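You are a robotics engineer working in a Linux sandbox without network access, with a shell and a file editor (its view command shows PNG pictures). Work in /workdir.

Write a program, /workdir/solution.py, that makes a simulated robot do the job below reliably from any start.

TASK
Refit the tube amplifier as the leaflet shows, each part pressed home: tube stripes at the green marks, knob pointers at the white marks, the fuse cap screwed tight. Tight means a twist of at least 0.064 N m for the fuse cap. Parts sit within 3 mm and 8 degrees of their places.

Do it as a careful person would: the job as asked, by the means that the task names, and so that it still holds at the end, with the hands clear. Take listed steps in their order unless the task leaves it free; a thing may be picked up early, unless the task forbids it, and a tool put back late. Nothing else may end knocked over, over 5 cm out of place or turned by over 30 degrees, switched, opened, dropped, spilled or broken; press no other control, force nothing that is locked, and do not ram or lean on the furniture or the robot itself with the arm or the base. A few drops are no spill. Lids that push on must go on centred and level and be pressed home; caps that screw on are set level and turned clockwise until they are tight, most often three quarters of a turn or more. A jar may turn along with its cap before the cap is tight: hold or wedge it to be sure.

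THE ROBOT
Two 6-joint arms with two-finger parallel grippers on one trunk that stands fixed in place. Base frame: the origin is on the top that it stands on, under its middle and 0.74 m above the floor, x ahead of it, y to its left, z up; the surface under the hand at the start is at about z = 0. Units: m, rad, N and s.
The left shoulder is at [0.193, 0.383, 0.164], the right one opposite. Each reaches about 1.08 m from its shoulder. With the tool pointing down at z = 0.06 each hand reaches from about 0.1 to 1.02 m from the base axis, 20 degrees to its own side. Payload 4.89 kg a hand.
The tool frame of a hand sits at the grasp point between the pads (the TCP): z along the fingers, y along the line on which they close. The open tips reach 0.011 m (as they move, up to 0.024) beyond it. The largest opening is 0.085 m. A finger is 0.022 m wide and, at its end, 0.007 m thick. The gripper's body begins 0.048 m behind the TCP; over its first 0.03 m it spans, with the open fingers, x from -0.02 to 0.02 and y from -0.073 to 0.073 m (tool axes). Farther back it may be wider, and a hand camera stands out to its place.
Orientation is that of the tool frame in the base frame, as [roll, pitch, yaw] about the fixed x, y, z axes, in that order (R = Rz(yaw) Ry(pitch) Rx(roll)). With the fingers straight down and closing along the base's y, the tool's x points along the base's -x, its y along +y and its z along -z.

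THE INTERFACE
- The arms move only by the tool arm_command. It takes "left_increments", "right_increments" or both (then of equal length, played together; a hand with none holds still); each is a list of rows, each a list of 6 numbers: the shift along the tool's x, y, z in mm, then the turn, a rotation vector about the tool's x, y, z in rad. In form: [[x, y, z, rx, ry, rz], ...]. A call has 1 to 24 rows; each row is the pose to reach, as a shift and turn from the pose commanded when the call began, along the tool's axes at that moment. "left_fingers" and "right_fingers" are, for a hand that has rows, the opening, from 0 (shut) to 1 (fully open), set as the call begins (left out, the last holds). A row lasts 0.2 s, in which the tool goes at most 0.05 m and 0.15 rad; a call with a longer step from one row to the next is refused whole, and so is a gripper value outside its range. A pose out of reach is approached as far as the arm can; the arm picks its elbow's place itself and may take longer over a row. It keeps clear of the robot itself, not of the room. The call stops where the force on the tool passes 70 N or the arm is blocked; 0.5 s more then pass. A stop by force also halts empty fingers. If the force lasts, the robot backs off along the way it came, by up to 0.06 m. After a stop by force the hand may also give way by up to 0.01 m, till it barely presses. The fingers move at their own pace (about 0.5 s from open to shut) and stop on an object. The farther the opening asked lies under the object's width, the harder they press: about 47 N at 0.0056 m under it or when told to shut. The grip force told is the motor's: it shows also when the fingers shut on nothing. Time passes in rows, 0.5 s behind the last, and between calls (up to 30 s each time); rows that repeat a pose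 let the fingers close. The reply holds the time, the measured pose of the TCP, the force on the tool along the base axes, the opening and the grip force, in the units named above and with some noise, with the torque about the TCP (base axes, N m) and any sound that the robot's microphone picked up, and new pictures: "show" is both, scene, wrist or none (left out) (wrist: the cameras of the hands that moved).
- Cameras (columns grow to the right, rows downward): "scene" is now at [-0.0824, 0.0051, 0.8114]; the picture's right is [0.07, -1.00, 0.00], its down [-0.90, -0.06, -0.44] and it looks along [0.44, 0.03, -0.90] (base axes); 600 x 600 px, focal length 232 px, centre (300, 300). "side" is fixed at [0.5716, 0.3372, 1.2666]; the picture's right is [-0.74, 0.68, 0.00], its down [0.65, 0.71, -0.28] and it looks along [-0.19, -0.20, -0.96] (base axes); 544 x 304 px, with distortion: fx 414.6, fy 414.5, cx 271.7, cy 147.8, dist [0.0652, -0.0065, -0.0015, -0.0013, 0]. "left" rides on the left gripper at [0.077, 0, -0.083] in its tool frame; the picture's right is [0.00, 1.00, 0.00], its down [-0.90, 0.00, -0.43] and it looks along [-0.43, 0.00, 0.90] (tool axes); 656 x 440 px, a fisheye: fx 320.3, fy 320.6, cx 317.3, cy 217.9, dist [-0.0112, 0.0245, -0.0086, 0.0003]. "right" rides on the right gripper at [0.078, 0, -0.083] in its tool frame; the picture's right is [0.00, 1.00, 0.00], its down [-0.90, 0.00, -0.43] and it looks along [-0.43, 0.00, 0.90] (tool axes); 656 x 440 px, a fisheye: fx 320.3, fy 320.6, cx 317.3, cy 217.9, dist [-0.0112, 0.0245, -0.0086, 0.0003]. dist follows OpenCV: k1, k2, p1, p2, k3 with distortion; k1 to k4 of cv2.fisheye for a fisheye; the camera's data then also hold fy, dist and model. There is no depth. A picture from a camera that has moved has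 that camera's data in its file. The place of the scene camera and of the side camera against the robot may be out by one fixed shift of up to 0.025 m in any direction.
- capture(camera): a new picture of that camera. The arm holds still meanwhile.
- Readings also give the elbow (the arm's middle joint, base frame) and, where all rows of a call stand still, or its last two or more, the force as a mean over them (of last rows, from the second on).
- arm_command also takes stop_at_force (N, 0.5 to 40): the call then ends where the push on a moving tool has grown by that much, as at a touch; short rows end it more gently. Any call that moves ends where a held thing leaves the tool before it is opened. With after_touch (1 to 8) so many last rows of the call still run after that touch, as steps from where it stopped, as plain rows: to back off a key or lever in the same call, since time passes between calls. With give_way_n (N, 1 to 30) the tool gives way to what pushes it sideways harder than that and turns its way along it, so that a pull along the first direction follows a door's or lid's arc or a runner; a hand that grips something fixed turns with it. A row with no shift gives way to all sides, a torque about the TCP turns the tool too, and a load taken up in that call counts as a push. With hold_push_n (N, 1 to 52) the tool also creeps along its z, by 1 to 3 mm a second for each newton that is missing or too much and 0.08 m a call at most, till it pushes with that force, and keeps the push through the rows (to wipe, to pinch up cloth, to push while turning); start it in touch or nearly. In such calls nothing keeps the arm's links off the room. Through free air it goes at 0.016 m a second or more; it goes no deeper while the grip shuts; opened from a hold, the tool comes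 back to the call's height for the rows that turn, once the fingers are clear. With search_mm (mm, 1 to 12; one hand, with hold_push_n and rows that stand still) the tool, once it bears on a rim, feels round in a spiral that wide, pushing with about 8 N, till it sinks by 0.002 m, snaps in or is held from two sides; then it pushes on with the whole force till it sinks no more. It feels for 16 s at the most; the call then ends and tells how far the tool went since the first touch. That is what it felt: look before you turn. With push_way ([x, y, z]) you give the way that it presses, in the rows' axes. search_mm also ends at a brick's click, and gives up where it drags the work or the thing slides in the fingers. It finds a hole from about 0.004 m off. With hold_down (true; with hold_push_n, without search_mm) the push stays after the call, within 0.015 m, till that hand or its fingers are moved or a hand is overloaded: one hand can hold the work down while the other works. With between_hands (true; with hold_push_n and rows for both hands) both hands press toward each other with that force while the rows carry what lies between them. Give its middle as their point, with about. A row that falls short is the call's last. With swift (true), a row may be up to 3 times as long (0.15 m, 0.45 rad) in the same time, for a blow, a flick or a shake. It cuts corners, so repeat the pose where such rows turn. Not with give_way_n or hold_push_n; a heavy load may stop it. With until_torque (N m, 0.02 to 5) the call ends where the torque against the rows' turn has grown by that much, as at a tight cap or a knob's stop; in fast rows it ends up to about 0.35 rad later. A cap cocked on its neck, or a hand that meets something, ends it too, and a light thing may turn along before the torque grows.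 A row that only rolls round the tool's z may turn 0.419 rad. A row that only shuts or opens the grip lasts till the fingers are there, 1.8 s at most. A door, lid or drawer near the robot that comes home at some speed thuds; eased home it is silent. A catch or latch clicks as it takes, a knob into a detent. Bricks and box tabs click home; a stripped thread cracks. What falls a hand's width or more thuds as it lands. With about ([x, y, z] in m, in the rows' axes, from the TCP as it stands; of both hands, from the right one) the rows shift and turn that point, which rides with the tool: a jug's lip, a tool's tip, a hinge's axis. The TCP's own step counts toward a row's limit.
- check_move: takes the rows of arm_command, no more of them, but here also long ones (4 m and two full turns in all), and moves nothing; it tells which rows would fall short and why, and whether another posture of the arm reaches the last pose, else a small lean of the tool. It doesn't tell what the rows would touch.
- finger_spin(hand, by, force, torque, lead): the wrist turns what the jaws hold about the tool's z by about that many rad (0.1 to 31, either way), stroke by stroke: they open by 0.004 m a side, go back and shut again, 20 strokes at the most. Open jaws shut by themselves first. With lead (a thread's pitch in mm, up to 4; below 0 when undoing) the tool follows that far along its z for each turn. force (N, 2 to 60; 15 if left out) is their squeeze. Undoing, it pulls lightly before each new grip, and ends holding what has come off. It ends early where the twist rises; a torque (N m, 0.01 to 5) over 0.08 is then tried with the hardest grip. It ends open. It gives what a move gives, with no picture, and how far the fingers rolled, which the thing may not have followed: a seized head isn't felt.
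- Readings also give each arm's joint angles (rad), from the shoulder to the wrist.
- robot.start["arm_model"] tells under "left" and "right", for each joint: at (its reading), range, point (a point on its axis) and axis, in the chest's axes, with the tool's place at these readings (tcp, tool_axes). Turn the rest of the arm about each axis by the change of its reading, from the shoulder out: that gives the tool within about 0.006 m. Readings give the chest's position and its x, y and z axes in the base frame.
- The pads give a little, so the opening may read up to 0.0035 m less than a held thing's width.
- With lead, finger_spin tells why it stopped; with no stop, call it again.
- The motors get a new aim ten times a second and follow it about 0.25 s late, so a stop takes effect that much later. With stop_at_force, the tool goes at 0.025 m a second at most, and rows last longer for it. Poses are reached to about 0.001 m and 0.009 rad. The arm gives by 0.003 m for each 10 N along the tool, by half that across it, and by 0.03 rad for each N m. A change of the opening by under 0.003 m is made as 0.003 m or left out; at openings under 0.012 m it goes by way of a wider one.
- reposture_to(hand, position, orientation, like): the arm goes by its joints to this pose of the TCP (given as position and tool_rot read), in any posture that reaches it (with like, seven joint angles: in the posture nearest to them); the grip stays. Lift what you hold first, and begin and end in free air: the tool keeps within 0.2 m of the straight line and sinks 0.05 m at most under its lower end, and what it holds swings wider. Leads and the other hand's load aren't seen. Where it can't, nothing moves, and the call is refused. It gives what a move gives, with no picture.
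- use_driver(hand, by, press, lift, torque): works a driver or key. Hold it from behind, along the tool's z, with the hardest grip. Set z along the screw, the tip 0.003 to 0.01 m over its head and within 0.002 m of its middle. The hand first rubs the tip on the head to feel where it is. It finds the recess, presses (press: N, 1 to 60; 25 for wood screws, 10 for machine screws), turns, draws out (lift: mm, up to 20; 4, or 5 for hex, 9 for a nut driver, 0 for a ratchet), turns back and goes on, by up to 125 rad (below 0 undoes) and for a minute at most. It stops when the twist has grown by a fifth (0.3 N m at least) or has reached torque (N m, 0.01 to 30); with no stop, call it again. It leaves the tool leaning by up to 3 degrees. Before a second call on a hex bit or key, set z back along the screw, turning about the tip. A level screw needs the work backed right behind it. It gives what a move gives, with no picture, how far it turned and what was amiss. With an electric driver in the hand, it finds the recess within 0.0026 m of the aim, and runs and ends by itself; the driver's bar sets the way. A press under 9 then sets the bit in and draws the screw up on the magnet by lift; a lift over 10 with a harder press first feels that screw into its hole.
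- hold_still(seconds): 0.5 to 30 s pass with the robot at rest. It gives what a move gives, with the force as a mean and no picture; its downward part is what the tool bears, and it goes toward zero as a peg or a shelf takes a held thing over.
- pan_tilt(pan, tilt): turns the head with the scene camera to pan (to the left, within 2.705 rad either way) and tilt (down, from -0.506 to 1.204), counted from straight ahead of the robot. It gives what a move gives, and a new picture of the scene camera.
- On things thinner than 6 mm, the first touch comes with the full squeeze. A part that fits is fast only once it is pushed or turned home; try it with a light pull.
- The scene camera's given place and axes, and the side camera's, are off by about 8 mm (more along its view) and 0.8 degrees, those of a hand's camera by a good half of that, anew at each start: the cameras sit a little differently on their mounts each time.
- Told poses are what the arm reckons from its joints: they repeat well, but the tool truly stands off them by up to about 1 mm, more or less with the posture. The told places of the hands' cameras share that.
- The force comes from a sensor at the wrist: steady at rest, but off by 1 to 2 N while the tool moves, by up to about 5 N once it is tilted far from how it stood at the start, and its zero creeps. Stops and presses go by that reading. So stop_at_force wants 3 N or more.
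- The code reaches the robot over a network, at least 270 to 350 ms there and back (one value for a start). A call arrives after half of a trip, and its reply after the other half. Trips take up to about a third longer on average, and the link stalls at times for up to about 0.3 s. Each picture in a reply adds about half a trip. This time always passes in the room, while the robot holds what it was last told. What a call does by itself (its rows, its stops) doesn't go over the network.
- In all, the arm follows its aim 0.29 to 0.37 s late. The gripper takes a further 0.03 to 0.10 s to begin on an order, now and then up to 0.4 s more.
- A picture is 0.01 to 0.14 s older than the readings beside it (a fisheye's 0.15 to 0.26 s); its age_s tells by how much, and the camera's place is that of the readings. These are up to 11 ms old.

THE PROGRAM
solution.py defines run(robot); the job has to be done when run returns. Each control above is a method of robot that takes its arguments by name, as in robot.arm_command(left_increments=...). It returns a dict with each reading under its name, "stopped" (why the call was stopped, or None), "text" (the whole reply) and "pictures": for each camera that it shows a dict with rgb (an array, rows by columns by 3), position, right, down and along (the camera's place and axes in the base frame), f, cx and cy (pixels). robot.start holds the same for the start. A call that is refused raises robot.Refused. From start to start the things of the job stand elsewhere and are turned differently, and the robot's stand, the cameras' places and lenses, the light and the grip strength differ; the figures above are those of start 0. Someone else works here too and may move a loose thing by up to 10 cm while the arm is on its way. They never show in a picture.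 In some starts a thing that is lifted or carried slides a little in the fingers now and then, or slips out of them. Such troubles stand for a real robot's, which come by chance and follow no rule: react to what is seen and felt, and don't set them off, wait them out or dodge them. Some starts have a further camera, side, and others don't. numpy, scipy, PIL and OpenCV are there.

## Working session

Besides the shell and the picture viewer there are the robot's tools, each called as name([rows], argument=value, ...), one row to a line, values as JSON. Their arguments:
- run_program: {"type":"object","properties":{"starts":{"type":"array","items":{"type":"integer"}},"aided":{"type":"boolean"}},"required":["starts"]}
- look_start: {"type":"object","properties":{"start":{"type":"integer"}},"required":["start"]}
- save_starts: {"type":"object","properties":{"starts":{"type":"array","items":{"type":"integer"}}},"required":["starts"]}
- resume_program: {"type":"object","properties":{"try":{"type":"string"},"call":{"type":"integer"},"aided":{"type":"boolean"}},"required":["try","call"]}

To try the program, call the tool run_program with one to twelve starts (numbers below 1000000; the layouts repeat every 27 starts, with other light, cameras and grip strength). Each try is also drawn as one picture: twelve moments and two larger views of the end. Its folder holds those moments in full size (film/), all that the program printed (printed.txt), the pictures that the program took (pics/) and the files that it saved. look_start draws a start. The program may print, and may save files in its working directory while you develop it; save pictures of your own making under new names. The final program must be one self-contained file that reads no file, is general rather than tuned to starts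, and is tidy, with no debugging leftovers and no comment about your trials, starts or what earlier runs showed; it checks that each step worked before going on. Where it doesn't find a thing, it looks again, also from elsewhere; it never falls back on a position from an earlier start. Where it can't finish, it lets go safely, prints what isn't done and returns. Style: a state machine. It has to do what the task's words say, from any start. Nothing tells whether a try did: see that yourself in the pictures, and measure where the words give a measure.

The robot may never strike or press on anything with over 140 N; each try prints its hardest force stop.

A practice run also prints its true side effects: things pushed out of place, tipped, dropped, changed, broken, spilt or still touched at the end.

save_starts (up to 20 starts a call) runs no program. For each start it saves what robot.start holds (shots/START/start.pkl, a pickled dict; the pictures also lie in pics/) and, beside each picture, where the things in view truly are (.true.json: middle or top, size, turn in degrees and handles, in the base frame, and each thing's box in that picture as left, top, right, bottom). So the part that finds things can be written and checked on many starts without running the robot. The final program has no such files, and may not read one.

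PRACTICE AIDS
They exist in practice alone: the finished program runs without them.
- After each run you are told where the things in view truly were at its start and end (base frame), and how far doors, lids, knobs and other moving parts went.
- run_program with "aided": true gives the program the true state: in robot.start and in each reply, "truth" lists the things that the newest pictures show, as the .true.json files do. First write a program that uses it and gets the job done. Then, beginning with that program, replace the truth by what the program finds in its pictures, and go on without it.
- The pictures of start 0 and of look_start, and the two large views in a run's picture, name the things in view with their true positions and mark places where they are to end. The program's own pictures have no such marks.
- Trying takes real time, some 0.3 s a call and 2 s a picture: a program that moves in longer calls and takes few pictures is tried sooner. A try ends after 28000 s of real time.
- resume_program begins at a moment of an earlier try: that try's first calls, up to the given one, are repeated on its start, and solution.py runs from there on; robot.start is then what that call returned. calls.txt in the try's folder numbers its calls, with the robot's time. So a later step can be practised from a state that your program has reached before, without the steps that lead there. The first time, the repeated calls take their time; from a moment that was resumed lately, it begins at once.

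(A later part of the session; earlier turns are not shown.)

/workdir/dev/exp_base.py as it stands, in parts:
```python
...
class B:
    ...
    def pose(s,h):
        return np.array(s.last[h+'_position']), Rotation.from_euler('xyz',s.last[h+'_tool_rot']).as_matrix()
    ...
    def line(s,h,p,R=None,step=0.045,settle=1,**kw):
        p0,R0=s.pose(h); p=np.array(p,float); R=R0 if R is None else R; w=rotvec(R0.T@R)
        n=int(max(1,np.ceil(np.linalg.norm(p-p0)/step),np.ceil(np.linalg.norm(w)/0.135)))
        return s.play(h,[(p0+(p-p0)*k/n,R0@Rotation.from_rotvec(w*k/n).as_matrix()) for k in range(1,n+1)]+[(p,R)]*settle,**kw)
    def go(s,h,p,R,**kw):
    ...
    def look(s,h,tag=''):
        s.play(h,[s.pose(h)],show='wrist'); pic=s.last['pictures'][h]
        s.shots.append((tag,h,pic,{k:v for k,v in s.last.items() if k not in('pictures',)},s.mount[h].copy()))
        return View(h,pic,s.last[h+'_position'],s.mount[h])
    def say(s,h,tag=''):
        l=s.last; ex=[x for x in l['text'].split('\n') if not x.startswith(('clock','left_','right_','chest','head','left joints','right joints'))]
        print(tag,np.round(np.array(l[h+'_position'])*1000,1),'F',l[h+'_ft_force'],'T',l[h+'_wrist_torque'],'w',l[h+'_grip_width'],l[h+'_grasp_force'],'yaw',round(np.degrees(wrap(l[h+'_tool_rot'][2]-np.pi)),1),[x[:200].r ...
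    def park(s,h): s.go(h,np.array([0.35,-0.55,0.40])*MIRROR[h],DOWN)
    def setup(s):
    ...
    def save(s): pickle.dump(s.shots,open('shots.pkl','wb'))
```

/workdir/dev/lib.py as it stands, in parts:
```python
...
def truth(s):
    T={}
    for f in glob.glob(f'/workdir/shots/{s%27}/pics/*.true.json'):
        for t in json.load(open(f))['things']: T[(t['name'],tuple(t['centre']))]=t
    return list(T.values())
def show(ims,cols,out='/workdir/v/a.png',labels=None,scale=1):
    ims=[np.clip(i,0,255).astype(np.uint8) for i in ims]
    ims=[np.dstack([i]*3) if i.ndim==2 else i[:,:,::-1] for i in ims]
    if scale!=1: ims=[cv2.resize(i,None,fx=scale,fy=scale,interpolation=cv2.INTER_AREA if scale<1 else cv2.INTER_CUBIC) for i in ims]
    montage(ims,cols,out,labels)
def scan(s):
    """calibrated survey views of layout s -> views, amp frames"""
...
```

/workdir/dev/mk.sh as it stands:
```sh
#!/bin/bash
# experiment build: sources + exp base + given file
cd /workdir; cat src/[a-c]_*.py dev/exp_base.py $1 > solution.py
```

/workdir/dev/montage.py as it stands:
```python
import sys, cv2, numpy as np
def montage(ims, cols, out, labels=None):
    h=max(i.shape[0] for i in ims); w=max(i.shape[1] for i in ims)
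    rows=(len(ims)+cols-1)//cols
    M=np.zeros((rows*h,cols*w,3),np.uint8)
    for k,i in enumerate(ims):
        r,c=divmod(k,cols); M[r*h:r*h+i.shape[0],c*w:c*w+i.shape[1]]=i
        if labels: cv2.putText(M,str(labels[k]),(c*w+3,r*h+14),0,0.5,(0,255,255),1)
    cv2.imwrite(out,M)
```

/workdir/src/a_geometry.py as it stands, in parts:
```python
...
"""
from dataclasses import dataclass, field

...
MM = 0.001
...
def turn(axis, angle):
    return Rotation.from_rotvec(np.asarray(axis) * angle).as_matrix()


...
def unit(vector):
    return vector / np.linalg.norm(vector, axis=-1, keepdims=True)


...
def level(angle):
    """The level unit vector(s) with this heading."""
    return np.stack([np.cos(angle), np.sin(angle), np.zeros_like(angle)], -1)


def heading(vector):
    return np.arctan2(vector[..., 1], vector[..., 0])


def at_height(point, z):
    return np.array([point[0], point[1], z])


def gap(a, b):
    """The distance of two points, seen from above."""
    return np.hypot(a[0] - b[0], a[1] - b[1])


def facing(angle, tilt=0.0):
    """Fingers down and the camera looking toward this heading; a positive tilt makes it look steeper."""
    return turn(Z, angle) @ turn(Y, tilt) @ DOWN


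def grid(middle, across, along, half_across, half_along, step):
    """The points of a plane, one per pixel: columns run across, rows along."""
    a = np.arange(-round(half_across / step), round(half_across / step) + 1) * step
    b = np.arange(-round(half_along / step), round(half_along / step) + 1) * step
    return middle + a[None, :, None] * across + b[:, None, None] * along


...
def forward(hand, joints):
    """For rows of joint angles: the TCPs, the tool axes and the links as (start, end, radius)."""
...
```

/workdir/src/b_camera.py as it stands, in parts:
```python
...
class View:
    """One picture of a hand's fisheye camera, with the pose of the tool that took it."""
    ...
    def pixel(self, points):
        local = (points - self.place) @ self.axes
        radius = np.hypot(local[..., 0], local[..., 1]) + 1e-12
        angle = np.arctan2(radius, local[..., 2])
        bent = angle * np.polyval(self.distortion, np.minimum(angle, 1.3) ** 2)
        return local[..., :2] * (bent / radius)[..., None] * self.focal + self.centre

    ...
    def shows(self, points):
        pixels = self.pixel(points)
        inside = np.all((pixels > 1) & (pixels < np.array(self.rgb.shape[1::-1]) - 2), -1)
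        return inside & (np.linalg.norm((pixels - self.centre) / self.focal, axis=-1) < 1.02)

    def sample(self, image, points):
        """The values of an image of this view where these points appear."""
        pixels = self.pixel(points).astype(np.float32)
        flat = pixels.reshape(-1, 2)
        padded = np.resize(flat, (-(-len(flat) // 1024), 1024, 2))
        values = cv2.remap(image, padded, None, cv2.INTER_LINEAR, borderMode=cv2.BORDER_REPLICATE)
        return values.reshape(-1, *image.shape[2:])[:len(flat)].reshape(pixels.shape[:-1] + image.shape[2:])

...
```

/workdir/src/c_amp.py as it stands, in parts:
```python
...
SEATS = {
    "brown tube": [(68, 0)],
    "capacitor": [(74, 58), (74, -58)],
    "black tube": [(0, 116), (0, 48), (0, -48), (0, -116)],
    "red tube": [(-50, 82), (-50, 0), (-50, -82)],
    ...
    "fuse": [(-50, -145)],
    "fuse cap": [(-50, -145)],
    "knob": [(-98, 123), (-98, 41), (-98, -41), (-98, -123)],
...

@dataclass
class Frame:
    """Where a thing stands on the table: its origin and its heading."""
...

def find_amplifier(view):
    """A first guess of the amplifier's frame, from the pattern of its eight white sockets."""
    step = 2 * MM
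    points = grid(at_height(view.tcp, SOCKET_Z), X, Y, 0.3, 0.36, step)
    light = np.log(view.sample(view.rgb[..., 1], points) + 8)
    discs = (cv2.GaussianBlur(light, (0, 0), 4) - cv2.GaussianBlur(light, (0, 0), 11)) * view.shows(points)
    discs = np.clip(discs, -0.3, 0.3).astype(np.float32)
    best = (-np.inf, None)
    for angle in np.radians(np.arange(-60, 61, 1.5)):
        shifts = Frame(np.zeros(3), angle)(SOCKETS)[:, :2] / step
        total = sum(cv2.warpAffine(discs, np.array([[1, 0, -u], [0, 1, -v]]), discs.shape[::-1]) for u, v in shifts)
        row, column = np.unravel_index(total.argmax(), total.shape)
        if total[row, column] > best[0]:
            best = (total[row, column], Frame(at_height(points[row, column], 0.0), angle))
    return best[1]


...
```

View /workdir/v/a.png

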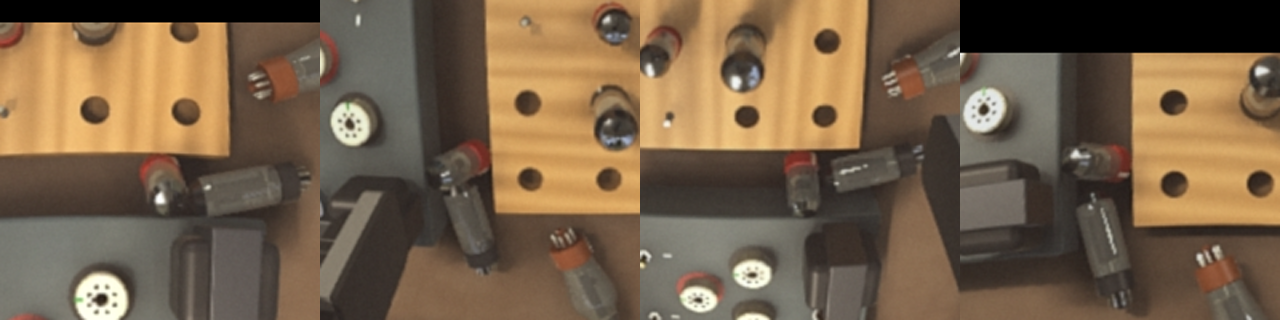

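```bash
cd /workdir/dev; python3 - <<'E'
from lib import *
nom={'brown based tube':(0.02,0.065),'black based tube':(0.015,0.055),'red based tube':(0.014,0.042),'blue capacitor':(0.015,),'shield can':(0.019,),'pointer knob':(0.01,),'cartridge fuse':(0.02,)}
for s in range(27):
    T=truth(s); odd=[(t['name'],t['centre']) for t in T if t['name'] in nom and min(abs(t['centre'][2]-z) for z in nom[t['name']])>0.0009]
    print(s,len(T),odd,set(t['name'] for t in T)-set(nom))
print(T[0])
E
```

```text
0 16 [] set()
1 16 [] set()
2 16 [] set()
3 16 [] set()
4 16 [] set()
5 16 [] set()
6 16 [] set()
7 16 [] set()
8 16 [] set()
9 16 [] set()
10 16 [] set()
11 16 [('black based tube', [0.466, 0.244, 0.016]), ('red based tube', [0.397, 0.244, 0.033])] set()
12 16 [] set()
13 16 [] set()
14 16 [] set()
15 16 [] set()
16 16 [] set()
17 16 [] set()
18 16 [] set()
19 16 [] set()
20 16 [] set()
21 16 [] set()
22 16 [] set()
23 16 [] set()
24 16 [] set()
25 16 [] set()
26 16 [('brown based tube', [0.423, 0.372, 0.021])] set()
{'name': 'cartridge fuse', 'centre': [0.199, 0.363, 0.02], 'size': [0.006, 0.006, 0.032], 'yaw': -109.0, 'tilt': 0, 'foot_top_z': [0.004, 0.036], 'box': [-7, 69, 3, 78]}
```

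```bash
cd /workdir/dev; python3 - <<'E'
from lib import *
ims=[]
for s in (1,3,5,6,8,9,12,13,14,15):
    V,a,C=scan(s); P=grid(np.array([0.36,0.36,0.015]),-Y,-X,0.27,0.33,0.002)
    best=np.full(P.shape[:2],9.); im=np.zeros(P.shape,np.float32)
    for v in V:
        u=v.pixel(P); ok=v.shows(P)&((u[...,1]<240)|((abs(u[...,0]-325)<85)&(u[...,1]<380))); d=np.where(ok,np.linalg.norm((P-v.place)[...,:2],axis=-1),9); m=d<best; best[m]=d[m]; im[m]=v.sample(v.rgb,P)[m]
    ims.append(im)
show(ims,5,labels=[str(s) for s in (1,3,5,6,8,9,12,13,14,15)])
E
```

```text
(no output)
```

View /workdir/v/a.png

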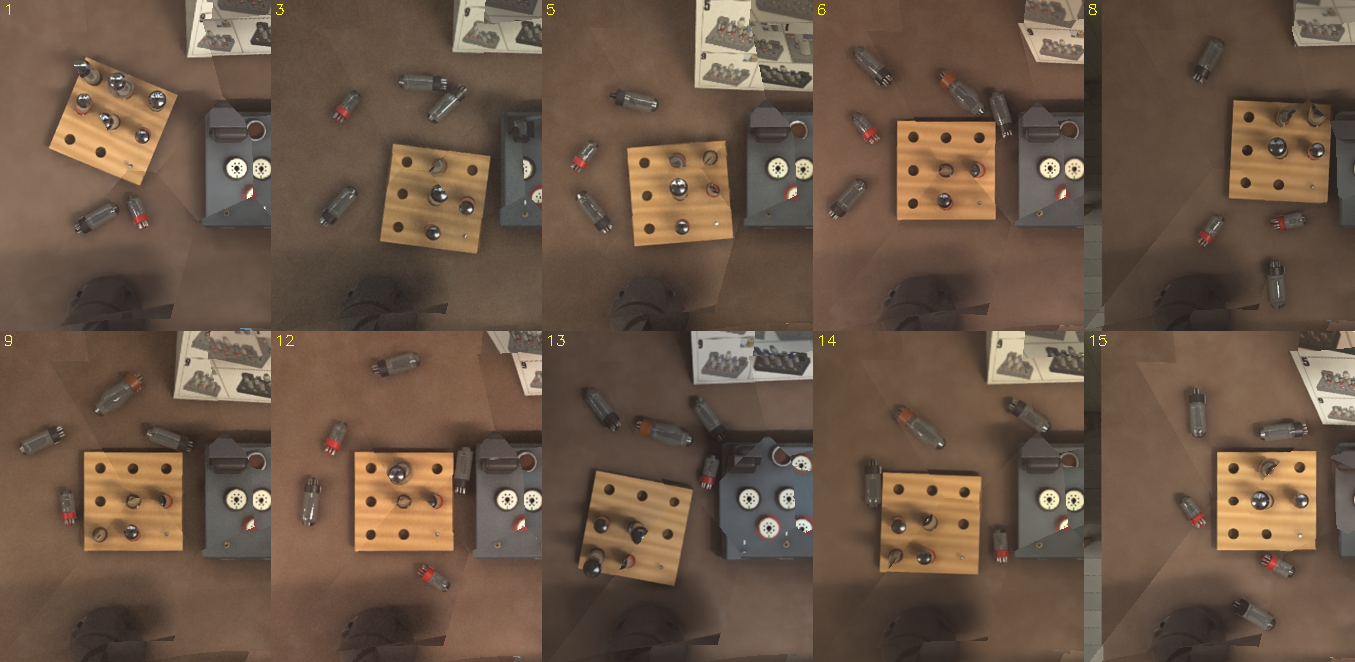

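```bash
cd /workdir
cat > dev/e6.py <<'E'
def goq(b,h,q):
    P,R,_=forward(h,np.array(q,float)); b.go(h,P[0],R[0])
def peer(b,h,tag,c,hd,z,back=0.05,tilt=0.0):
    p=np.array([c[0],c[1],0])+back*level(np.radians(hd)); R=facing(np.radians(hd),tilt)
    b.go(h,p+[0,0,0.2],R,fingers=0.085); b.line(h,p+[0,0,z],settle=3); b.look(h,tag); b.line(h,p+[0,0,0.2])
def run(robot):
    b=B(robot); b.setup(); h='left'
    for tag,c,hds in (('black',(0.624,0.38),(10,-80,100)),('red',(0.477,0.501),(52,-38,142))):
        for hd in hds: peer(b,h,tag,c,hd,0.055)
    for tag,c in (('brown up',(0.416,0.365)),('black up',(0.35,0.365)),('red up',(0.35,0.299))):
        for hd,back,tilt in ((0,0,0),(40,-0.03,-0.3),(-60,-0.03,-0.3)): peer(b,h,tag,c,hd,0.155,back,tilt)
    b.go(h,(0.35,0.3,0.3),facing(0))
    # nudge
    R=facing(np.pi/2+0.0)@turn(Y,0); R=facing(-np.pi/2)
    p=np.array([0.338,0.243,0]); b.go(h,p+[0,0,0.25],R,fingers=0); b.look(h,'gap'); b.line(h,p+[0,0,0.12]); b.line(h,p+[0,0,0.033],step=0.004,stop_at_force=8); b.say(h,'down')
    for k in range(1,5):
        b.line(h,p+[0.02*k,0,0.033],step=0.004,stop_at_force=10); b.say(h,'push'); b.look(h,'push')
        if b.last['stopped']: break
    b.line(h,at_height(b.pose(h)[0],0.25)); b.look(h,'pushed'); b.park(h)
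    h='right'
    for tag,c,hds in (('can',(0.388,-0.398),(-41,49,139)),('capacitor',(0.559,-0.401),(-32,58,148))):
        for hd in hds: peer(b,h,tag,c,hd,0.062,0.03)
    for hd,back,tilt,z in ((0,0.0,0,0.05),(90,0.06,0,0.075),(45,-0.02,-0.4,0.06)): peer(b,h,'knob',(0.173,-0.09),hd,z,back,tilt)
    b.save()
E
dev/mk.sh dev/e6.py; python3 -c "import solution"
```

```text
(no output)
```

run_program(starts=[12], aided=true)

```text
start 12: the program ran to its end; ended at 309 s after 130 calls; force stops 0; side effects: none; picture: runs/013_start12/film.png
truly, at the start (base frame, m): cartridge fuse middle [0.284, 0.299, 0.02], turned -90.0 degrees; brown based tube middle [0.416, 0.365, 0.065], turned -70.0 degrees; blue capacitor middle [0.559, -0.401, 0.015], turned 148.0 degrees; blue capacitor middle [0.512, -0.077, 0.015], turned -166.0 degrees; black based tube middle [0.624, 0.38, 0.015], turned 10.0 degrees; black based tube middle [0.412, 0.247, 0.015], turned 77.0 degrees; black based tube middle [0.35, 0.365, 0.055], turned -55.0 degrees; black based tube middle [0.349, 0.551, 0.015], turned -103.0 degrees; red based tube middle [0.477, 0.501, 0.014], turned 52.0 degrees; shield can middle [0.064, -0.278, 0.019], turned -19.0 degrees; red based tube middle [0.35, 0.299, 0.042], turned -125.0 degrees; shield can middle [0.429, -0.234, 0.019], turned -123.0 degrees; red based tube middle [0.197, 0.305, 0.014], turned -48.0 degrees; shield can middle [0.388, -0.398, 0.019], turned -41.0 degrees; pointer knob middle [0.173, -0.09, 0.01], turned 32.0 degrees; pointer knob middle [0.051, -0.119, 0.01], turned -11.0 degrees
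truly, at the end (base frame, m): cartridge fuse middle [0.284, 0.299, 0.02], turned -90.0 degrees; brown based tube middle [0.416, 0.365, 0.065], turned -70.0 degrees; blue capacitor middle [0.559, -0.401, 0.015], turned 148.0 degrees; blue capacitor middle [0.512, -0.077, 0.015], turned -166.0 degrees; black based tube middle [0.624, 0.38, 0.015], turned 10.0 degrees; black based tube middle [0.459, 0.244, 0.015], turned 71.0 degrees; black based tube middle [0.35, 0.365, 0.055], turned -55.0 degrees; black based tube middle [0.349, 0.551, 0.015], turned -103.0 degrees; red based tube middle [0.477, 0.501, 0.014], turned 52.0 degrees; shield can middle [0.064, -0.278, 0.019], turned -19.0 degrees; red based tube middle [0.35, 0.299, 0.042], turned -125.0 degrees; shield can middle [0.429, -0.234, 0.019], turned -123.0 degrees; red based tube middle [0.197, 0.305, 0.014], turned -48.0 degrees; shield can middle [0.388, -0.398, 0.019], turned -41.0 degrees; pointer knob middle [0.199, -0.036, 0.01], turned 34.0 degrees; pointer knob middle [0.051, -0.119, 0.01], turned -11.0 degrees
right Frame(origin=array([3.53595564e-01, 5.01626616e-02, 1.95351639e-04]), angle=np.float64(-0.00023987004603940346)) 37 0.10996809071312626 [np.float64(0.00091), np.float64(-0.00046), np.float64(-0.00177), np.float64(-0.01193), np.float64(-0.00704), np.float64(0.00093)]
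left Frame(origin=array([ 0.35350777,  0.05001779, -0.0007006 ]), angle=np.float64(0.0008080270521348743)) 36 0.10898044543152598 [np.float64(0.0011), np.float64(0.00225), np.float64(-0.00255), np.float64(-0.00174), np.float64(-0.00071), np.float64(0.00615)]
down [338.3 243.3  33. ] F [0.2, 0.2, 0.2] T [-0.04, 0.02, 0.03] w 0.0 37.9 yaw -90.2 
push [358.6 243.   32.7] F [0.3, -0.6, -0.2] T [0.06, 0.04, 0.01] w 0.0 37.9 yaw -90.2 
push [377.9 243.3  33.1] F [0.1, 0.0, 0.2] T [-0.05, 0.01, -0.01] w 0.0 38.3 yaw -90.2 
push [398.1 242.9  32.7] F [0.2, 0.3, 0.2] T [-0.06, 0.0, 0.0] w 0.0 37.7 yaw -90.2 
push [398.7 242.9  32.7] F [-1.7, 0.2, 0.4] T [-0.09, -0.15, -0.05] w 0.0 37.7 yaw -90.4 ["stopped in row 3 (left hand): touch's li"]
```

```bash
cd /workdir/dev; cat >> lib.py <<'E'
def shots(run):
    S=pickle.load(open(glob.glob(f'/workdir/runs/{run}*/shots.pkl')[0],'rb')); out=[]
    for t,h,pic,rd,m in S:
        v=View(h,pic,rd[h+'_position'],m); v.tag=t; v.rd=rd; v.width=rd[h+'_grip_width']; out.append(v)
    return out
def crop(v,p,r=90):
    u=v.pixel(np.array(p,float)).astype(int); im=np.pad(v.rgb,((300,300),(300,300),(0,0))); return im[u[1]+300-r:u[1]+300+r,u[0]+300-r:u[0]+300+r]
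E
python3 - <<'E'
from lib import *
V=shots('013'); print([(i,v.tag) for i,v in enumerate(V)])
C={'black':(0.624,0.38,0.015),'red':(0.477,0.501,0.014),'can':(0.388,-0.398,0.019),'capacitor':(0.559,-0.401,0.015)}
sel=[v for v in V if v.tag in C]
show([crop(v,C[v.tag],135) for v in sel],4,labels=[v.tag for v in sel],scale=1.15)
E
```

```text
[(0, 'black'), (1, 'black'), (2, 'black'), (3, 'red'), (4, 'red'), (5, 'red'), (6, 'brown up'), (7, 'brown up'), (8, 'brown up'), (9, 'black up'), (10, 'black up'), (11, 'black up'), (12, 'red up'), (13, 'red up'), (14, 'red up'), (15, 'gap'), (16, 'push'), (17, 'push'), (18, 'push'), (19, 'push'), (20, 'pushed'), (21, 'can'), (22, 'can'), (23, 'can'), (24, 'capacitor'), (25, 'capacitor'), (26, 'capacitor'), (27, 'knob'), (28, 'knob'), (29, 'knob')]
```

View /workdir/v/a.png

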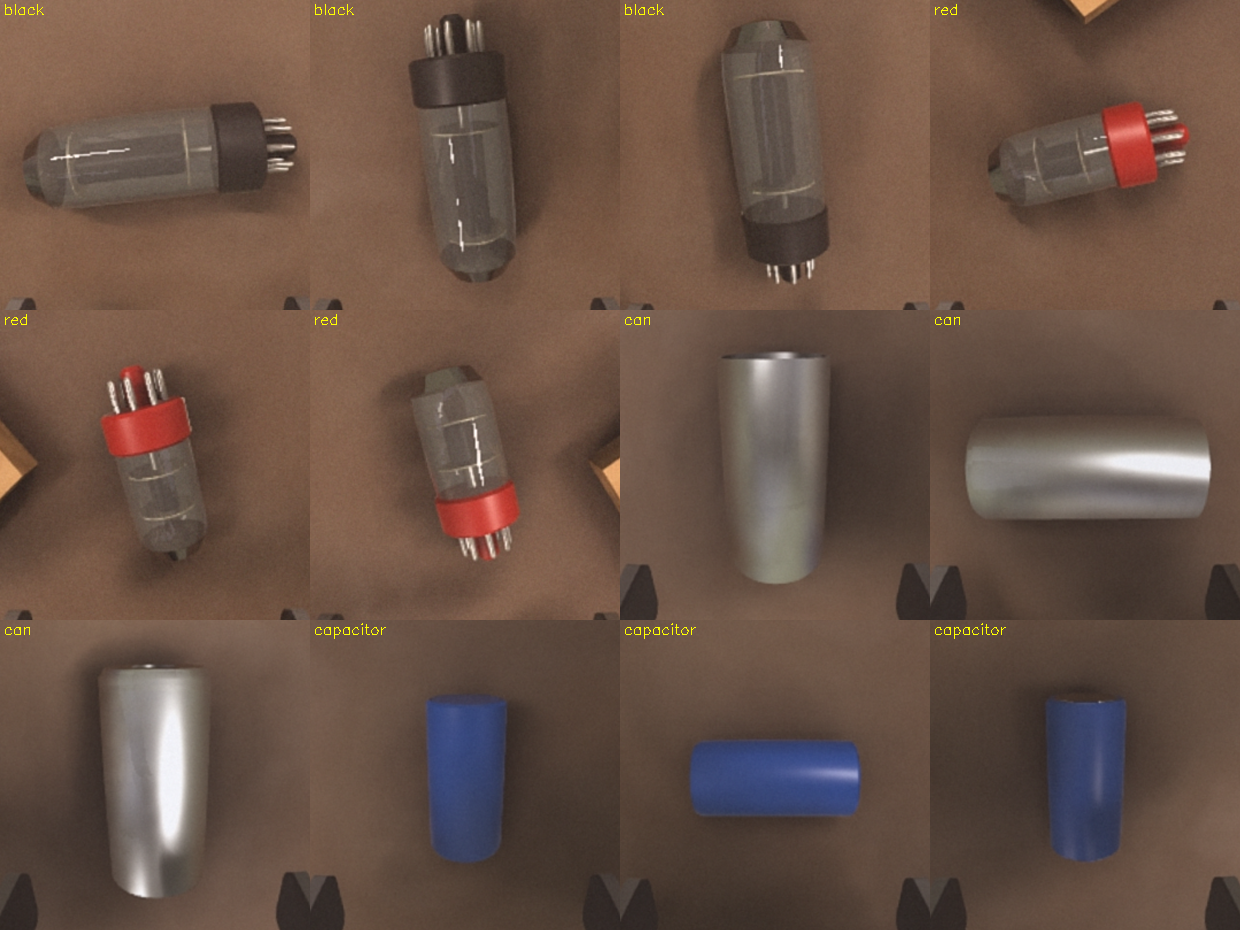

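```bash
cd /workdir/dev; python3 - <<'E'
from lib import *
V=shots('013')
ims=[crop(V[6],(0.416,0.365,0.06),100),crop(V[7],(0.416,0.365,0.06),100),crop(V[9],(0.35,0.365,0.06),100),crop(V[12],(0.35,0.299,0.04),100),crop(V[14],(0.35,0.299,0.04),100)]+[crop(V[i],(0.199,-0.036,0.01),50).repeat(2,0).repeat(2,1) for i in (27,28,29)]+[crop(V[19],(0.43,0.24,0.05),100),crop(V[20],(0.45,0.24,0.02),100)]
show(ims,5,scale=1.3)
E
```

```text
(no output)
```

View /workdir/v/a.png

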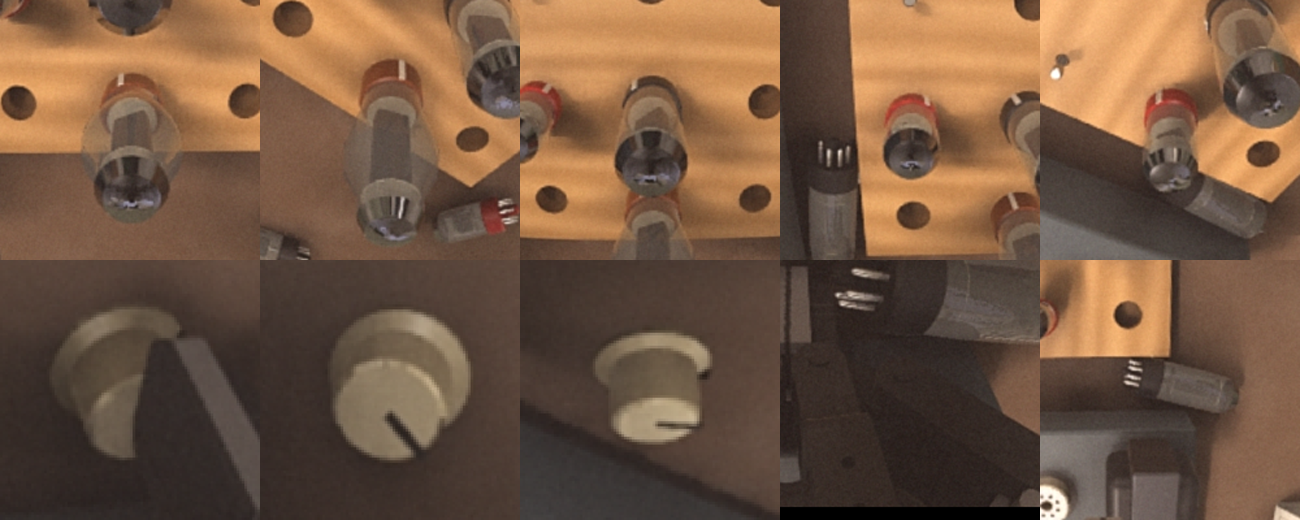

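```bash
cd /workdir/dev; python3 - <<'E'
from lib import *
V=shots('013'); W=shots('011')
def side(v,c,hd,L=0.066,H=0.026):
    a=level(np.radians(hd)); c=np.array(c,float); n=unit(np.cross(a,v.place-c)); P=grid(c,a,n,L,H,0.000125)
    im=np.clip(v.sample(v.rgb,P)*1.5,0,255).copy(); h,w=im.shape[:2]
    for k in range(-60,61,10): x=int(w//2+k*8); im[::4,x]=(0,255,0) if k else (255,255,0)
    for k in range(-20,21,10): y=int(h//2+k*8); im[y,::4]=(0,255,0) if k else (255,255,0)
    return im
show([side(V[0],(0.624,0.38,0.0155),100+180),side(V[3],(0.477,0.501,0.014),142+180),side(W[13],(0.563,0.341,0.02),-44)],1)
E
```

```text
(no output)
```

View /workdir/v/a.png

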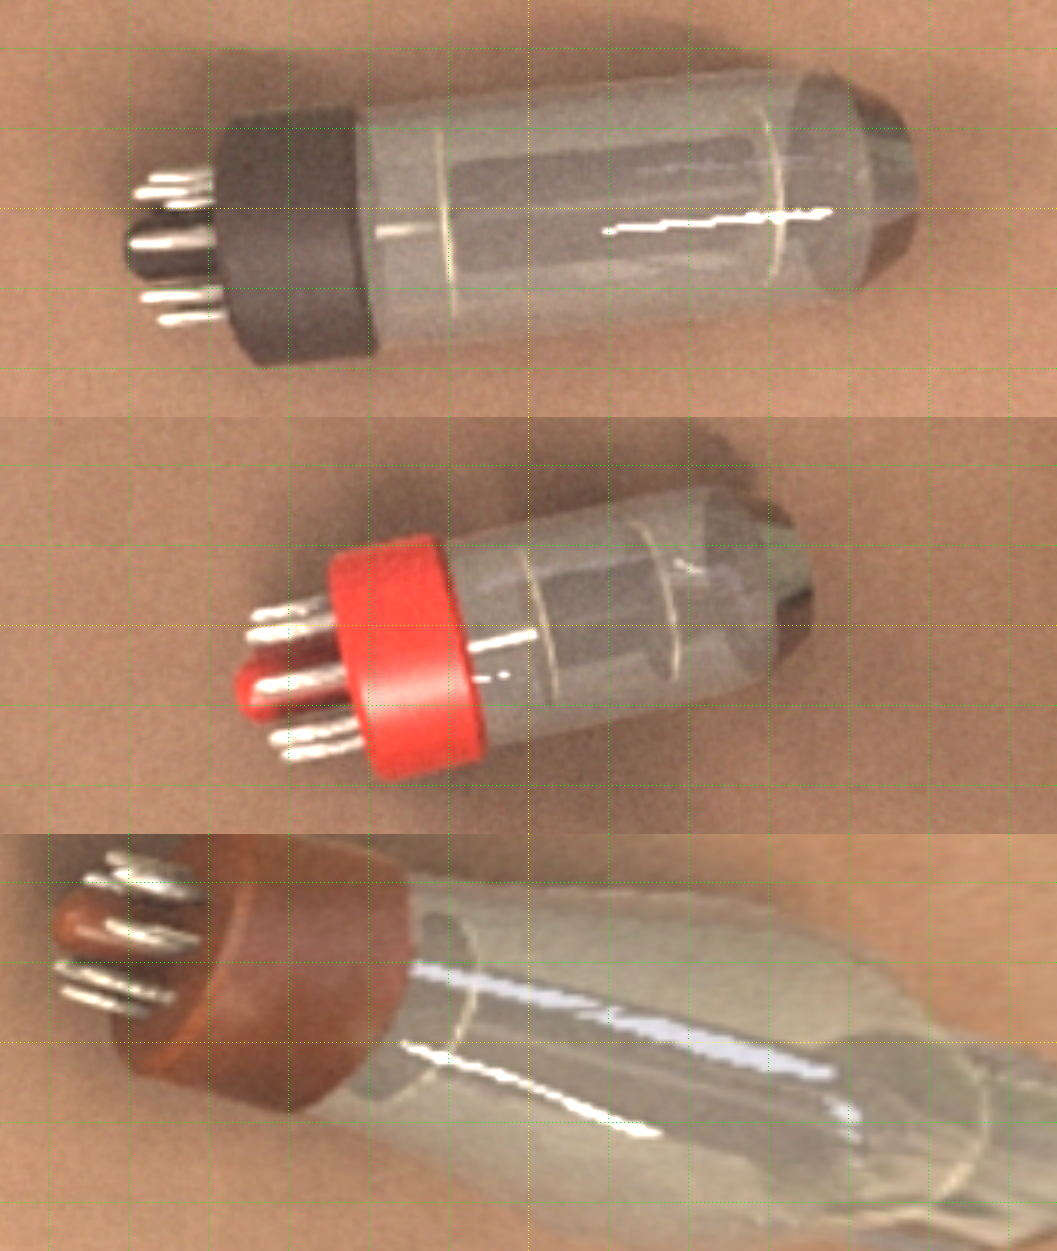

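```bash
cd /workdir/dev; cat > t4.py <<'E'
from lib import *
import collections
D=collections.defaultdict(list); TB=[]
for s in range(16):
    V,amp,C=scan(s); T=truth(s)
    for v in V:
        L=np.log(cv2.GaussianBlur(v.rgb,(0,0),0.8)+4); f=np.dstack([L[...,0]-L[...,1],L[...,2]-L[...,1],L[...,1]])
        P=grid(np.array([0.33,0,0]),X,Y,0.3,0.58,0.01).reshape(-1,3); P=P[v.shows(P)&(v.pixel(P)[:,1]<240)]; x=v.sample(f,P); m=(x[:,0]>0.12)&(x[:,0]<0.5)&(x[:,1]<0)
        if m.sum()<300: continue
        t=np.median(x[m],0); TB.append((s,v.hand,*t)); D['table']+=list((x[m]-t)[::40])
        def add(k,p):
            p=np.array(p,float)
            if v.shows(p) and v.pixel(p)[1]<240 and gap(p,v.place)<0.16: D[k].append(v.sample(f,p[None])[0]-t)
        for o in T:
            c=np.array(o['centre']); n=o['name']
            if c[2]<0.03: 
                for d in np.random.randn(4,3)*[0.003,0.003,0]: add(n,c+d+(0.008*Z if 'knob' in n else 0))
            elif 'red' in n or 'brown' in n: add(n+' base',at_height(c,0.027)+0.0145*level(heading(v.place-c)+0.3))
            elif 'black' in n: add(n+' base',at_height(c,0.029)+0.016*level(heading(v.place-c)+0.3))
            if 'fuse' in n:
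                for k in range(4): add('wood',c+0.02*level(k*1.57))
        add('deck',amp([-0.02,0.14,0.057])); add('deck',amp([0.035,0.02,0.057])); add('socket',amp([0.013,0.048,0.071]))
for k,x in D.items():
    x=np.array(x); print(f'{k:24s}',len(x),*[np.round(np.percentile(x[:,i],[5,25,50,75,95]),2) for i in range(3)])
A=np.array([t[2:] for t in TB]); print(np.round(np.percentile(A,[0,5,50,95,100],axis=0),2))
for s in (0,3,13): print(s,[(t[1][0],*np.round(t[2:],2).tolist()) for t in TB if t[0]==s])
E
python3 t4.py
```

```text
table                    14989 [-0.08 -0.01 -0.    0.01  0.05] [-0.17 -0.01 -0.    0.02  0.1 ] [-0.51 -0.13 -0.    0.09  0.37]
deck                     153 [-0.25 -0.24 -0.23 -0.22 -0.2 ] [0.15 0.16 0.18 0.19 0.2 ] [0.02 0.08 0.15 0.2  0.26]
socket                   104 [-0.26 -0.23 -0.2  -0.18 -0.16] [0.01 0.04 0.06 0.13 0.2 ] [0.8  0.86 0.92 0.97 1.03]
blue capacitor           283 [-0.55 -0.51 -0.47 -0.42 -0.33] [0.54 0.67 0.72 0.76 0.79] [-0.11 -0.01  0.04  0.15  0.39]
shield can               307 [-0.26 -0.23 -0.22 -0.21 -0.19] [0.13 0.15 0.18 0.2  0.24] [0.44 0.65 0.78 0.89 1.03]
pointer knob             264 [-0.25 -0.21 -0.18 -0.15 -0.12] [-0.07 -0.04 -0.01  0.1   0.21] [0.33 0.62 0.76 0.83 0.9 ]
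cartridge fuse           144 [-0.12 -0.06 -0.02  0.02  0.06] [-0.2  -0.12 -0.07  0.    0.05] [0.07 0.22 0.35 0.45 0.61]
wood                     142 [0.02 0.04 0.05 0.06 0.07] [-0.24 -0.22 -0.21 -0.2  -0.17] [0.36 0.44 0.5  0.56 0.64]
black based tube base    88 [-0.02  0.02  0.04  0.05  0.08] [-0.16 -0.11 -0.08 -0.04  0.02] [-0.57 -0.44 -0.32 -0.09  0.24]
red based tube base      76 [0.09 0.17 0.29 0.35 0.45] [-0.18 -0.14 -0.1  -0.06  0.  ] [-0.53 -0.43 -0.22 -0.01  0.19]
brown based tube         37 [-0.17 -0.16 -0.15 -0.14 -0.14] [0.1  0.12 0.13 0.13 0.15] [-0.11 -0.09 -0.06 -0.02  0.07]
black based tube         148 [-0.19 -0.17 -0.15 -0.15 -0.14] [0.1  0.11 0.12 0.14 0.17] [-0.12 -0.06 -0.01  0.04  0.28]
red based tube           137 [-0.19 -0.17 -0.16 -0.14  0.09] [0.08 0.09 0.11 0.12 0.14] [-0.04  0.05  0.11  0.2   0.36]
brown based tube base    19 [0.02 0.07 0.12 0.21 0.23] [-0.2  -0.16 -0.1  -0.05 -0.02] [-0.3  -0.24 -0.19 -0.04  0.08]
[[ 0.13 -0.26  4.29]
 [ 0.18 -0.25  4.38]
 [ 0.23 -0.2   4.57]
 [ 0.28 -0.15  4.78]
 [ 0.29 -0.1   4.91]]
0 [('r', 0.25999999046325684, -0.23000000417232513, 4.699999809265137), ('r', 0.27000001072883606, -0.23999999463558197, 4.679999828338623), ('r', 0.25999999046325684, -0.2199999988079071, 4.639999866485596), ('r', 0.25999999046325684, -0.23000000417232513, 4.739999771118164), ('r', 0.25999999046325684, -0.23999999463558197, 4.659999847412109), ('r', 0.25999999046325684, -0.23999999463558197, 4.840000152587891), ('r', 0.25999999046325684, -0.23999999463558197, 4.829999923706055), ('r', 0.25999999046325684, -0.25, 4.820000171661377), ('r', 0.25999999046325684, -0.23999999463558197, 4.820000171661377), ('l', 0.25999999046325684, -0.25, 4.659999847412109), ('l', 0.27000001072883606, -0.25999999046325684, 4.610000133514404), ('l', 0.25999999046325684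, -0.23999999463558197, 4.539999961853027), ('l', 0.27000001072883606, -0.25999999046325684, 4.559999942779541), ('l', 0.27000001072883606, -0.25, 4.610000133514404), ('l', 0.25999999046325684, -0.23999999463558197, 4.659999847412109), ('l', 0.25999999046325684, -0.23999999463558197, 4.460000038146973), ('l', 0.27000001072883606, -0.25, 4.570000171661377), ('l', 0.27000001072883606, -0.25, 4.610000133514404)]
3 [('r', 0.1899999976158142, -0.17000000178813934, 4.489999771118164), ('r', 0.1899999976158142, -0.17000000178813934, 4.480000019073486), ('r', 0.18000000715255737, -0.1599999964237213, 4.429999828338623), ('r', 0.1899999976158142, -0.17000000178813934, 4.440000057220459), ('r', 0.18000000715255737, -0.17000000178813934, 4.539999961853027), ('r', 0.1899999976158142, -0.18000000715255737, 4.53000020980835), ('r', 0.1899999976158142, -0.18000000715255737, 4.489999771118164), ('r', 0.18000000715255737, -0.18000000715255737, 4.659999847412109), ('r', 0.1899999976158142, -0.17000000178813934, 4.519999980926514), ('l', 0.18000000715255737, -0.20000000298023224, 4.449999809265137), ('l', 0.1899999976158142, -0.20000000298023224, 4.409999847412109), ('l', 0.18000000715255737, -0.1899999976158142, 4.360000133514404), ('l', 0.18000000715255737, -0.20000000298023224, 4.53000020980835), ('l', 0.18000000715255737, -0.20000000298023224, 4.46999979019165), ('l', 0.17000000178813934, -0.1899999976158142, 4.5), ('l', 0.17000000178813934, -0.1899999976158142, 4.400000095367432), ('l', 0.18000000715255737, -0.1899999976158142, 4.429999828338623), ('l', 0.18000000715255737, -0.20000000298023224, 4.5)]
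13 [('r', 0.14000000059604645, -0.11999999731779099, 4.590000152587891), ('r', 0.12999999523162842, -0.10999999940395355, 4.510000228881836), ('r', 0.12999999523162842, -0.10000000149011612, 4.519999980926514), ('r', 0.12999999523162842, -0.10999999940395355, 4.579999923706055), ('r', 0.12999999523162842, -0.10999999940395355, 4.630000114440918), ('r', 0.12999999523162842, -0.10999999940395355, 4.630000114440918), ('r', 0.12999999523162842, -0.10999999940395355, 4.659999847412109), ('r', 0.12999999523162842, -0.10999999940395355, 4.610000133514404), ('l', 0.1899999976158142, -0.15000000596046448, 4.5), ('l', 0.20000000298023224, -0.1599999964237213, 4.409999847412109), ('l', 0.1899999976158142, -0.14000000059604645, 4.409999847412109), ('l', 0.1899999976158142, -0.15000000596046448, 4.519999980926514), ('l', 0.20000000298023224, -0.14000000059604645, 4.400000095367432), ('l', 0.1899999976158142, -0.14000000059604645, 4.480000019073486), ('l', 0.1899999976158142, -0.14000000059604645, 4.360000133514404), ('l', 0.20000000298023224, -0.15000000596046448, 4.289999961853027), ('l', 0.20000000298023224, -0.15000000596046448, 4.340000152587891)]
```

```bash
cd /workdir
git init -q . 2>/dev/null; printf 'runs\nshots\nv\npics\nstart0\n__pycache__\ndev/cache\n' > .gitignore
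mv src/c_amp.py src/e_amp.py; mv src/b_camera.py src/d_camera.py; sed -i 's#src/\[a-c\]_\*.py#src/[a-e]_*.py#' dev/mk.sh
cat > src/b_solids.py <<'E'


# ---------------------------------------------------------------- solids

@dataclass
class Frame:
    """Where a thing stands on the table: its origin and its heading."""
    origin: np.ndarray
    angle: float

    def __call__(self, local):
        return self.origin + np.asarray(local, float) @ turn(Z, self.angle).T

    def local(self, points):
        return (points - self.origin) @ turn(Z, self.angle)

    def box(self, low, high):
        """The box between two corners that are given in this frame, in mm."""
        low, high = np.array(low) * MM, np.array(high) * MM
        return Box(self((low + high) / 2), turn(Z, self.angle), np.abs(high - low) / 2)


@dataclass
class Box:
    middle: np.ndarray
    axes: np.ndarray
    half: np.ndarray

    def distance(self, points):
        beyond = np.abs((points - self.middle) @ self.axes) - self.half
        return np.linalg.norm(np.maximum(beyond, 0), axis=-1) + np.minimum(beyond.max(-1), 0)

    def skin(self):
        corners = np.stack(np.meshgrid(*[np.linspace(-1, 1, 5)] * 3), -1).reshape(-1, 3)
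        return self.middle + (corners * self.half) @ self.axes.T


@dataclass
class Cylinder:
    start: np.ndarray
    end: np.ndarray
    radius: float

    def distance(self, points):
        axis, offset = unit(self.end - self.start), points - (self.start + self.end) / 2
        along = offset @ axis
        out = np.linalg.norm(offset - along[..., None] * axis, axis=-1) - self.radius
        past = np.abs(along) - np.linalg.norm(self.end - self.start) / 2
        return np.hypot(np.maximum(out, 0), np.maximum(past, 0)) + np.minimum(np.maximum(out, past), 0)

    def skin(self, rings=6):
        circle = level(np.linspace(0, 2 * np.pi, 12, endpoint=False)) @ frame_about(self.end - self.start).T
        return (np.linspace(self.start, self.end, rings)[:, None] + self.radius * circle).reshape(-1, 3)


def link_solids(hand, joints):
    """The links of an arm as cylinders that reach over their joints."""
    links = [(a[0], b[0], radius, unit(b[0] - a[0]) * radius) for a, b, radius in forward(hand, joints)[2]]
    return [Cylinder(a - over, b + over, radius) for a, b, radius, over in links]


POST = [Cylinder(-0.01 * Z, 0.03 * Z, 0.055), Cylinder(np.array([0, 0, 0.0]), np.array([-0.08, 0, 0.9]), 0.04)]


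def finger_reach(width):
    """How far the finger tips reach beyond the TCP at this opening."""
    return np.interp(width, [0.0, 0.02, 0.04, 0.06, 0.085], [0.0235, 0.0235, 0.0225, 0.019, 0.011])


def hand_blocks(width):
    """The gripper as flat blocks in tool axes: for each the corners (y, z) of its side and its range of x, in mm."""
    inner, tip = width / 2 / MM, finger_reach(width) / MM
    finger = [([(inner, tip), (inner + 7, tip), (inner + 7, tip - 5), (inner, tip - 5)], (-11, 11)),
              ([(inner, tip - 5), (inner + 13, tip - 6), (inner + 16, tip - 36), (inner, tip - 38)], (-11, 11)),
              ([(inner + 4, tip - 38), (inner + 24, tip - 37), (inner + 31, tip - 46), (inner + 4, tip - 52)], (-19, 19)),
              ([(inner + 4, tip - 52), (inner + 31, tip - 46), (71, -72), (20, -62)], (-19, 19)),
              ([(20, -62), (71, -72), (71, -92), (20, -92)], (-20, 20))]
    mirrored = [([(-y, z) for y, z in corners], span) for corners, span in finger]
    body = [([(-25, -48), (25, -48), (25, -80), (-25, -80)], (-20, 20)),
            ([(-39, -80), (39, -80), (39, -130), (-39, -130)], (-30, 39)),
            ([(-18, -81), (18, -81), (18, -125), (-18, -125)], (-57, -30)),
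            ([(-24, -80), (24, -80), (24, -125), (-24, -125)], (39, 102))]
    return finger + mirrored + body


def block_points(corners, span, pitch):
    """Points all through a block, about a pitch apart."""
    a, b, c, d = np.array(corners, float)
    count = lambda *lengths: int(np.ceil(max(lengths) / pitch)) + 1
    u = np.linspace(0, 1, count(np.linalg.norm(b - a), np.linalg.norm(c - d)))[:, None, None]
    v = np.linspace(0, 1, count(np.linalg.norm(d - a), np.linalg.norm(c - b)))[None, :, None]
    side = ((a + u * (b - a)) * (1 - v) + (d + u * (c - d)) * v).reshape(-1, 2)
    return np.array([(x, y, z) for x in np.linspace(*span, count(span[1] - span[0])) for y, z in side]) * MM


@lru_cache(maxsize=None)
def hand_points(width_mm, pitch):
    return np.vstack([block_points(corners, span, pitch) for corners, span in hand_blocks(width_mm * MM)])
E
cat > src/c_parts.py <<'E'


# ---------------------------------------------------------------- the parts

class Shape:
    """A body of revolution.  Its outline runs from foot to top as (height, radius, colour from there on), in mm."""

    def __init__(self, outline, mark=None):
        self.length = outline[-1][0] * MM
        self.heights = np.array([row[0] for row in outline]) * MM - self.length / 2
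        self.radii = np.array([row[1] for row in outline]) * MM
        self.colours = [row[2] for row in outline[:-1]]
        self.radius = self.radii.max()
        self.mark = mark

    def radius_at(self, height):
        return np.interp(height, self.heights, self.radii, left=0.0, right=0.0)

    def support(self, rise):
        """The height of the middle over what the part rests on, when its axis rises by this angle."""
        rise = np.asarray(rise)[..., None]
        return (self.radii * np.abs(np.cos(rise)) - self.heights * np.sin(rise)).max(-1)

    @property
    def resting_rise(self):
        rises = np.radians(np.arange(-10, 10, 0.25))
        return rises[np.argmin(self.support(rises))]


def tube(colour, base, base_radius, glass):
    pins = [(0, 0, None), (0, 4, None), (2, 10, None), (14, 10, colour), (14, base_radius, colour)]
    return Shape(pins + [(base, base_radius, "glass")] + glass, mark=(16, base - 2))


SHAPES = {
    "brown tube": tube("brown", 34, 16.5, [(35, 15.5, "glass"), (66, 22, "glass"), (76, 22, "glass"), (94, 16.5, "glass"),
                                           (108, 16.5, "dome"), (118, 9, "dome"), (118, 0, None)]),
    "black tube": tube("black", 31, 16, [(32, 15, "glass"), (88, 15, "dome"), (98, 8, "dome"), (98, 0, None)]),
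    "red tube": tube("red", 28, 14.5, [(29, 13.3, "glass"), (62, 13.3, "dome"), (72, 7, "dome"), (72, 0, None)]),
    "capacitor": Shape([(0, 0, "blue"), (0, 14.5, "blue"), (60, 14.5, "blue"), (60, 12, "blue"), (60, 0, None)]),
    "shield can": Shape([(0, 0, "metal"), (0, 19, "metal"), (82, 19, "metal"), (82, 0, None)]),
    "fuse": Shape([(0, 0, "metal"), (0, 3.1, "metal"), (32, 3.1, "metal"), (32, 0, None)]),
    "fuse cap": Shape([(0, 0, "black"), (0, 10.2, "black"), (26, 10.2, "black"), (26, 5, "red"), (26, 0, None)]),
    "knob": Shape([(0, 0, "cream"), (0, 14, "cream"), (2, 14, "cream"), (3, 11, "cream"), (19, 11, "cream"), (19, 0, None)]),
}


@dataclass(eq=False)
class Part:
    """A part with its middle, its axis from foot to top and, once seen, the way that its stripe or pointer faces."""
    kind: str
    middle: np.ndarray
    axis: np.ndarray
    mark: np.ndarray = None
    score: float = 0.0

    @property
    def shape(self):
        return SHAPES[self.kind]

    def at(self, height):
        """The point of the axis at this height over the foot."""
        return self.middle + (height - self.shape.length / 2) * self.axis

    def moved(self, position, axes):
        """The part in the base frame, when it is given in a tool's frame that has this pose."""
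        return replace(self, middle=position + axes @ self.middle, axis=axes @ self.axis,
                       mark=None if self.mark is None else axes @ self.mark)

    def relative(self, position, axes):
        return self.moved(-axes.T @ position, axes.T)

    def solids(self):
        s = self.shape
        return [Cylinder(self.middle + a * self.axis, self.middle + b * self.axis, max(r, t))
                for a, b, r, t in zip(s.heights, s.heights[1:], s.radii, s.radii[1:]) if b - a > 2.5 * MM]
E
python3 - <<'E'
import re
p='/workdir/src/e_amp.py'; s=open(p).read()
a=s.index('@dataclass\nclass Frame'); b=s.index('def find_amplifier'); s=s[:a]+s[b:]; open(p,'w').write(s)
p='/workdir/src/a_geometry.py'; s=open(p).read()
s=s.replace('from dataclasses import dataclass, field','from dataclasses import dataclass, field, replace\nfrom functools import cached_property, lru_cache\nfrom itertools import product')
s=s.replace('def grid(','''def frame_about(axis, toward=X):
    """Axes whose z is this axis and whose x leans toward the given direction."""
    z = unit(axis)
    y = unit(np.cross(z, toward + 1e-4 * Y))
    return np.stack([np.cross(y, z), y, z], -1)


def grid(''')
open(p,'w').write(s)
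E
cd dev; python3 - <<'E'
from lib import *
V=shots('011'); W=shots('013')
def draw(v,hand,rd):
    im=v.rgb.copy(); p=np.array(rd[hand+'_position']); R=Rotation.from_euler('xyz',rd[hand+'_tool_rot']).as_matrix()
    for c,sp in hand_blocks(rd[hand+'_grip_width']):
        P=p+block_points(c,sp,5)@R.T; ok=((P-v.place)@v.axes[:,2])>0.01
        if ok.sum()>3: cv2.polylines(im,[cv2.convexHull(v.pixel(P[ok]).astype(np.int32))],True,(0,255,0),1)
    return im
ims=[draw(V[15],'left',V[15].rd),draw(V[19],'left',V[19].rd),draw(V[18],'left',V[18].rd)]
S,_,_=scan(2)
for i in (2,7,14):
    v=S[i]; im=v.rgb.copy()
    for sol in POST+link_solids('left',v.joints['left'])+link_solids('right',v.joints['right']):
        P=sol.skin(); ok=((P-v.place)@v.axes[:,2])>0.01
        if ok.sum()>3: cv2.polylines(im,[cv2.convexHull(v.pixel(P[ok]).astype(np.int32))],True,(0,255,0),1)
    ims.append(im)
show(ims,3,scale=0.7)
E
```

```text
(no output)
```

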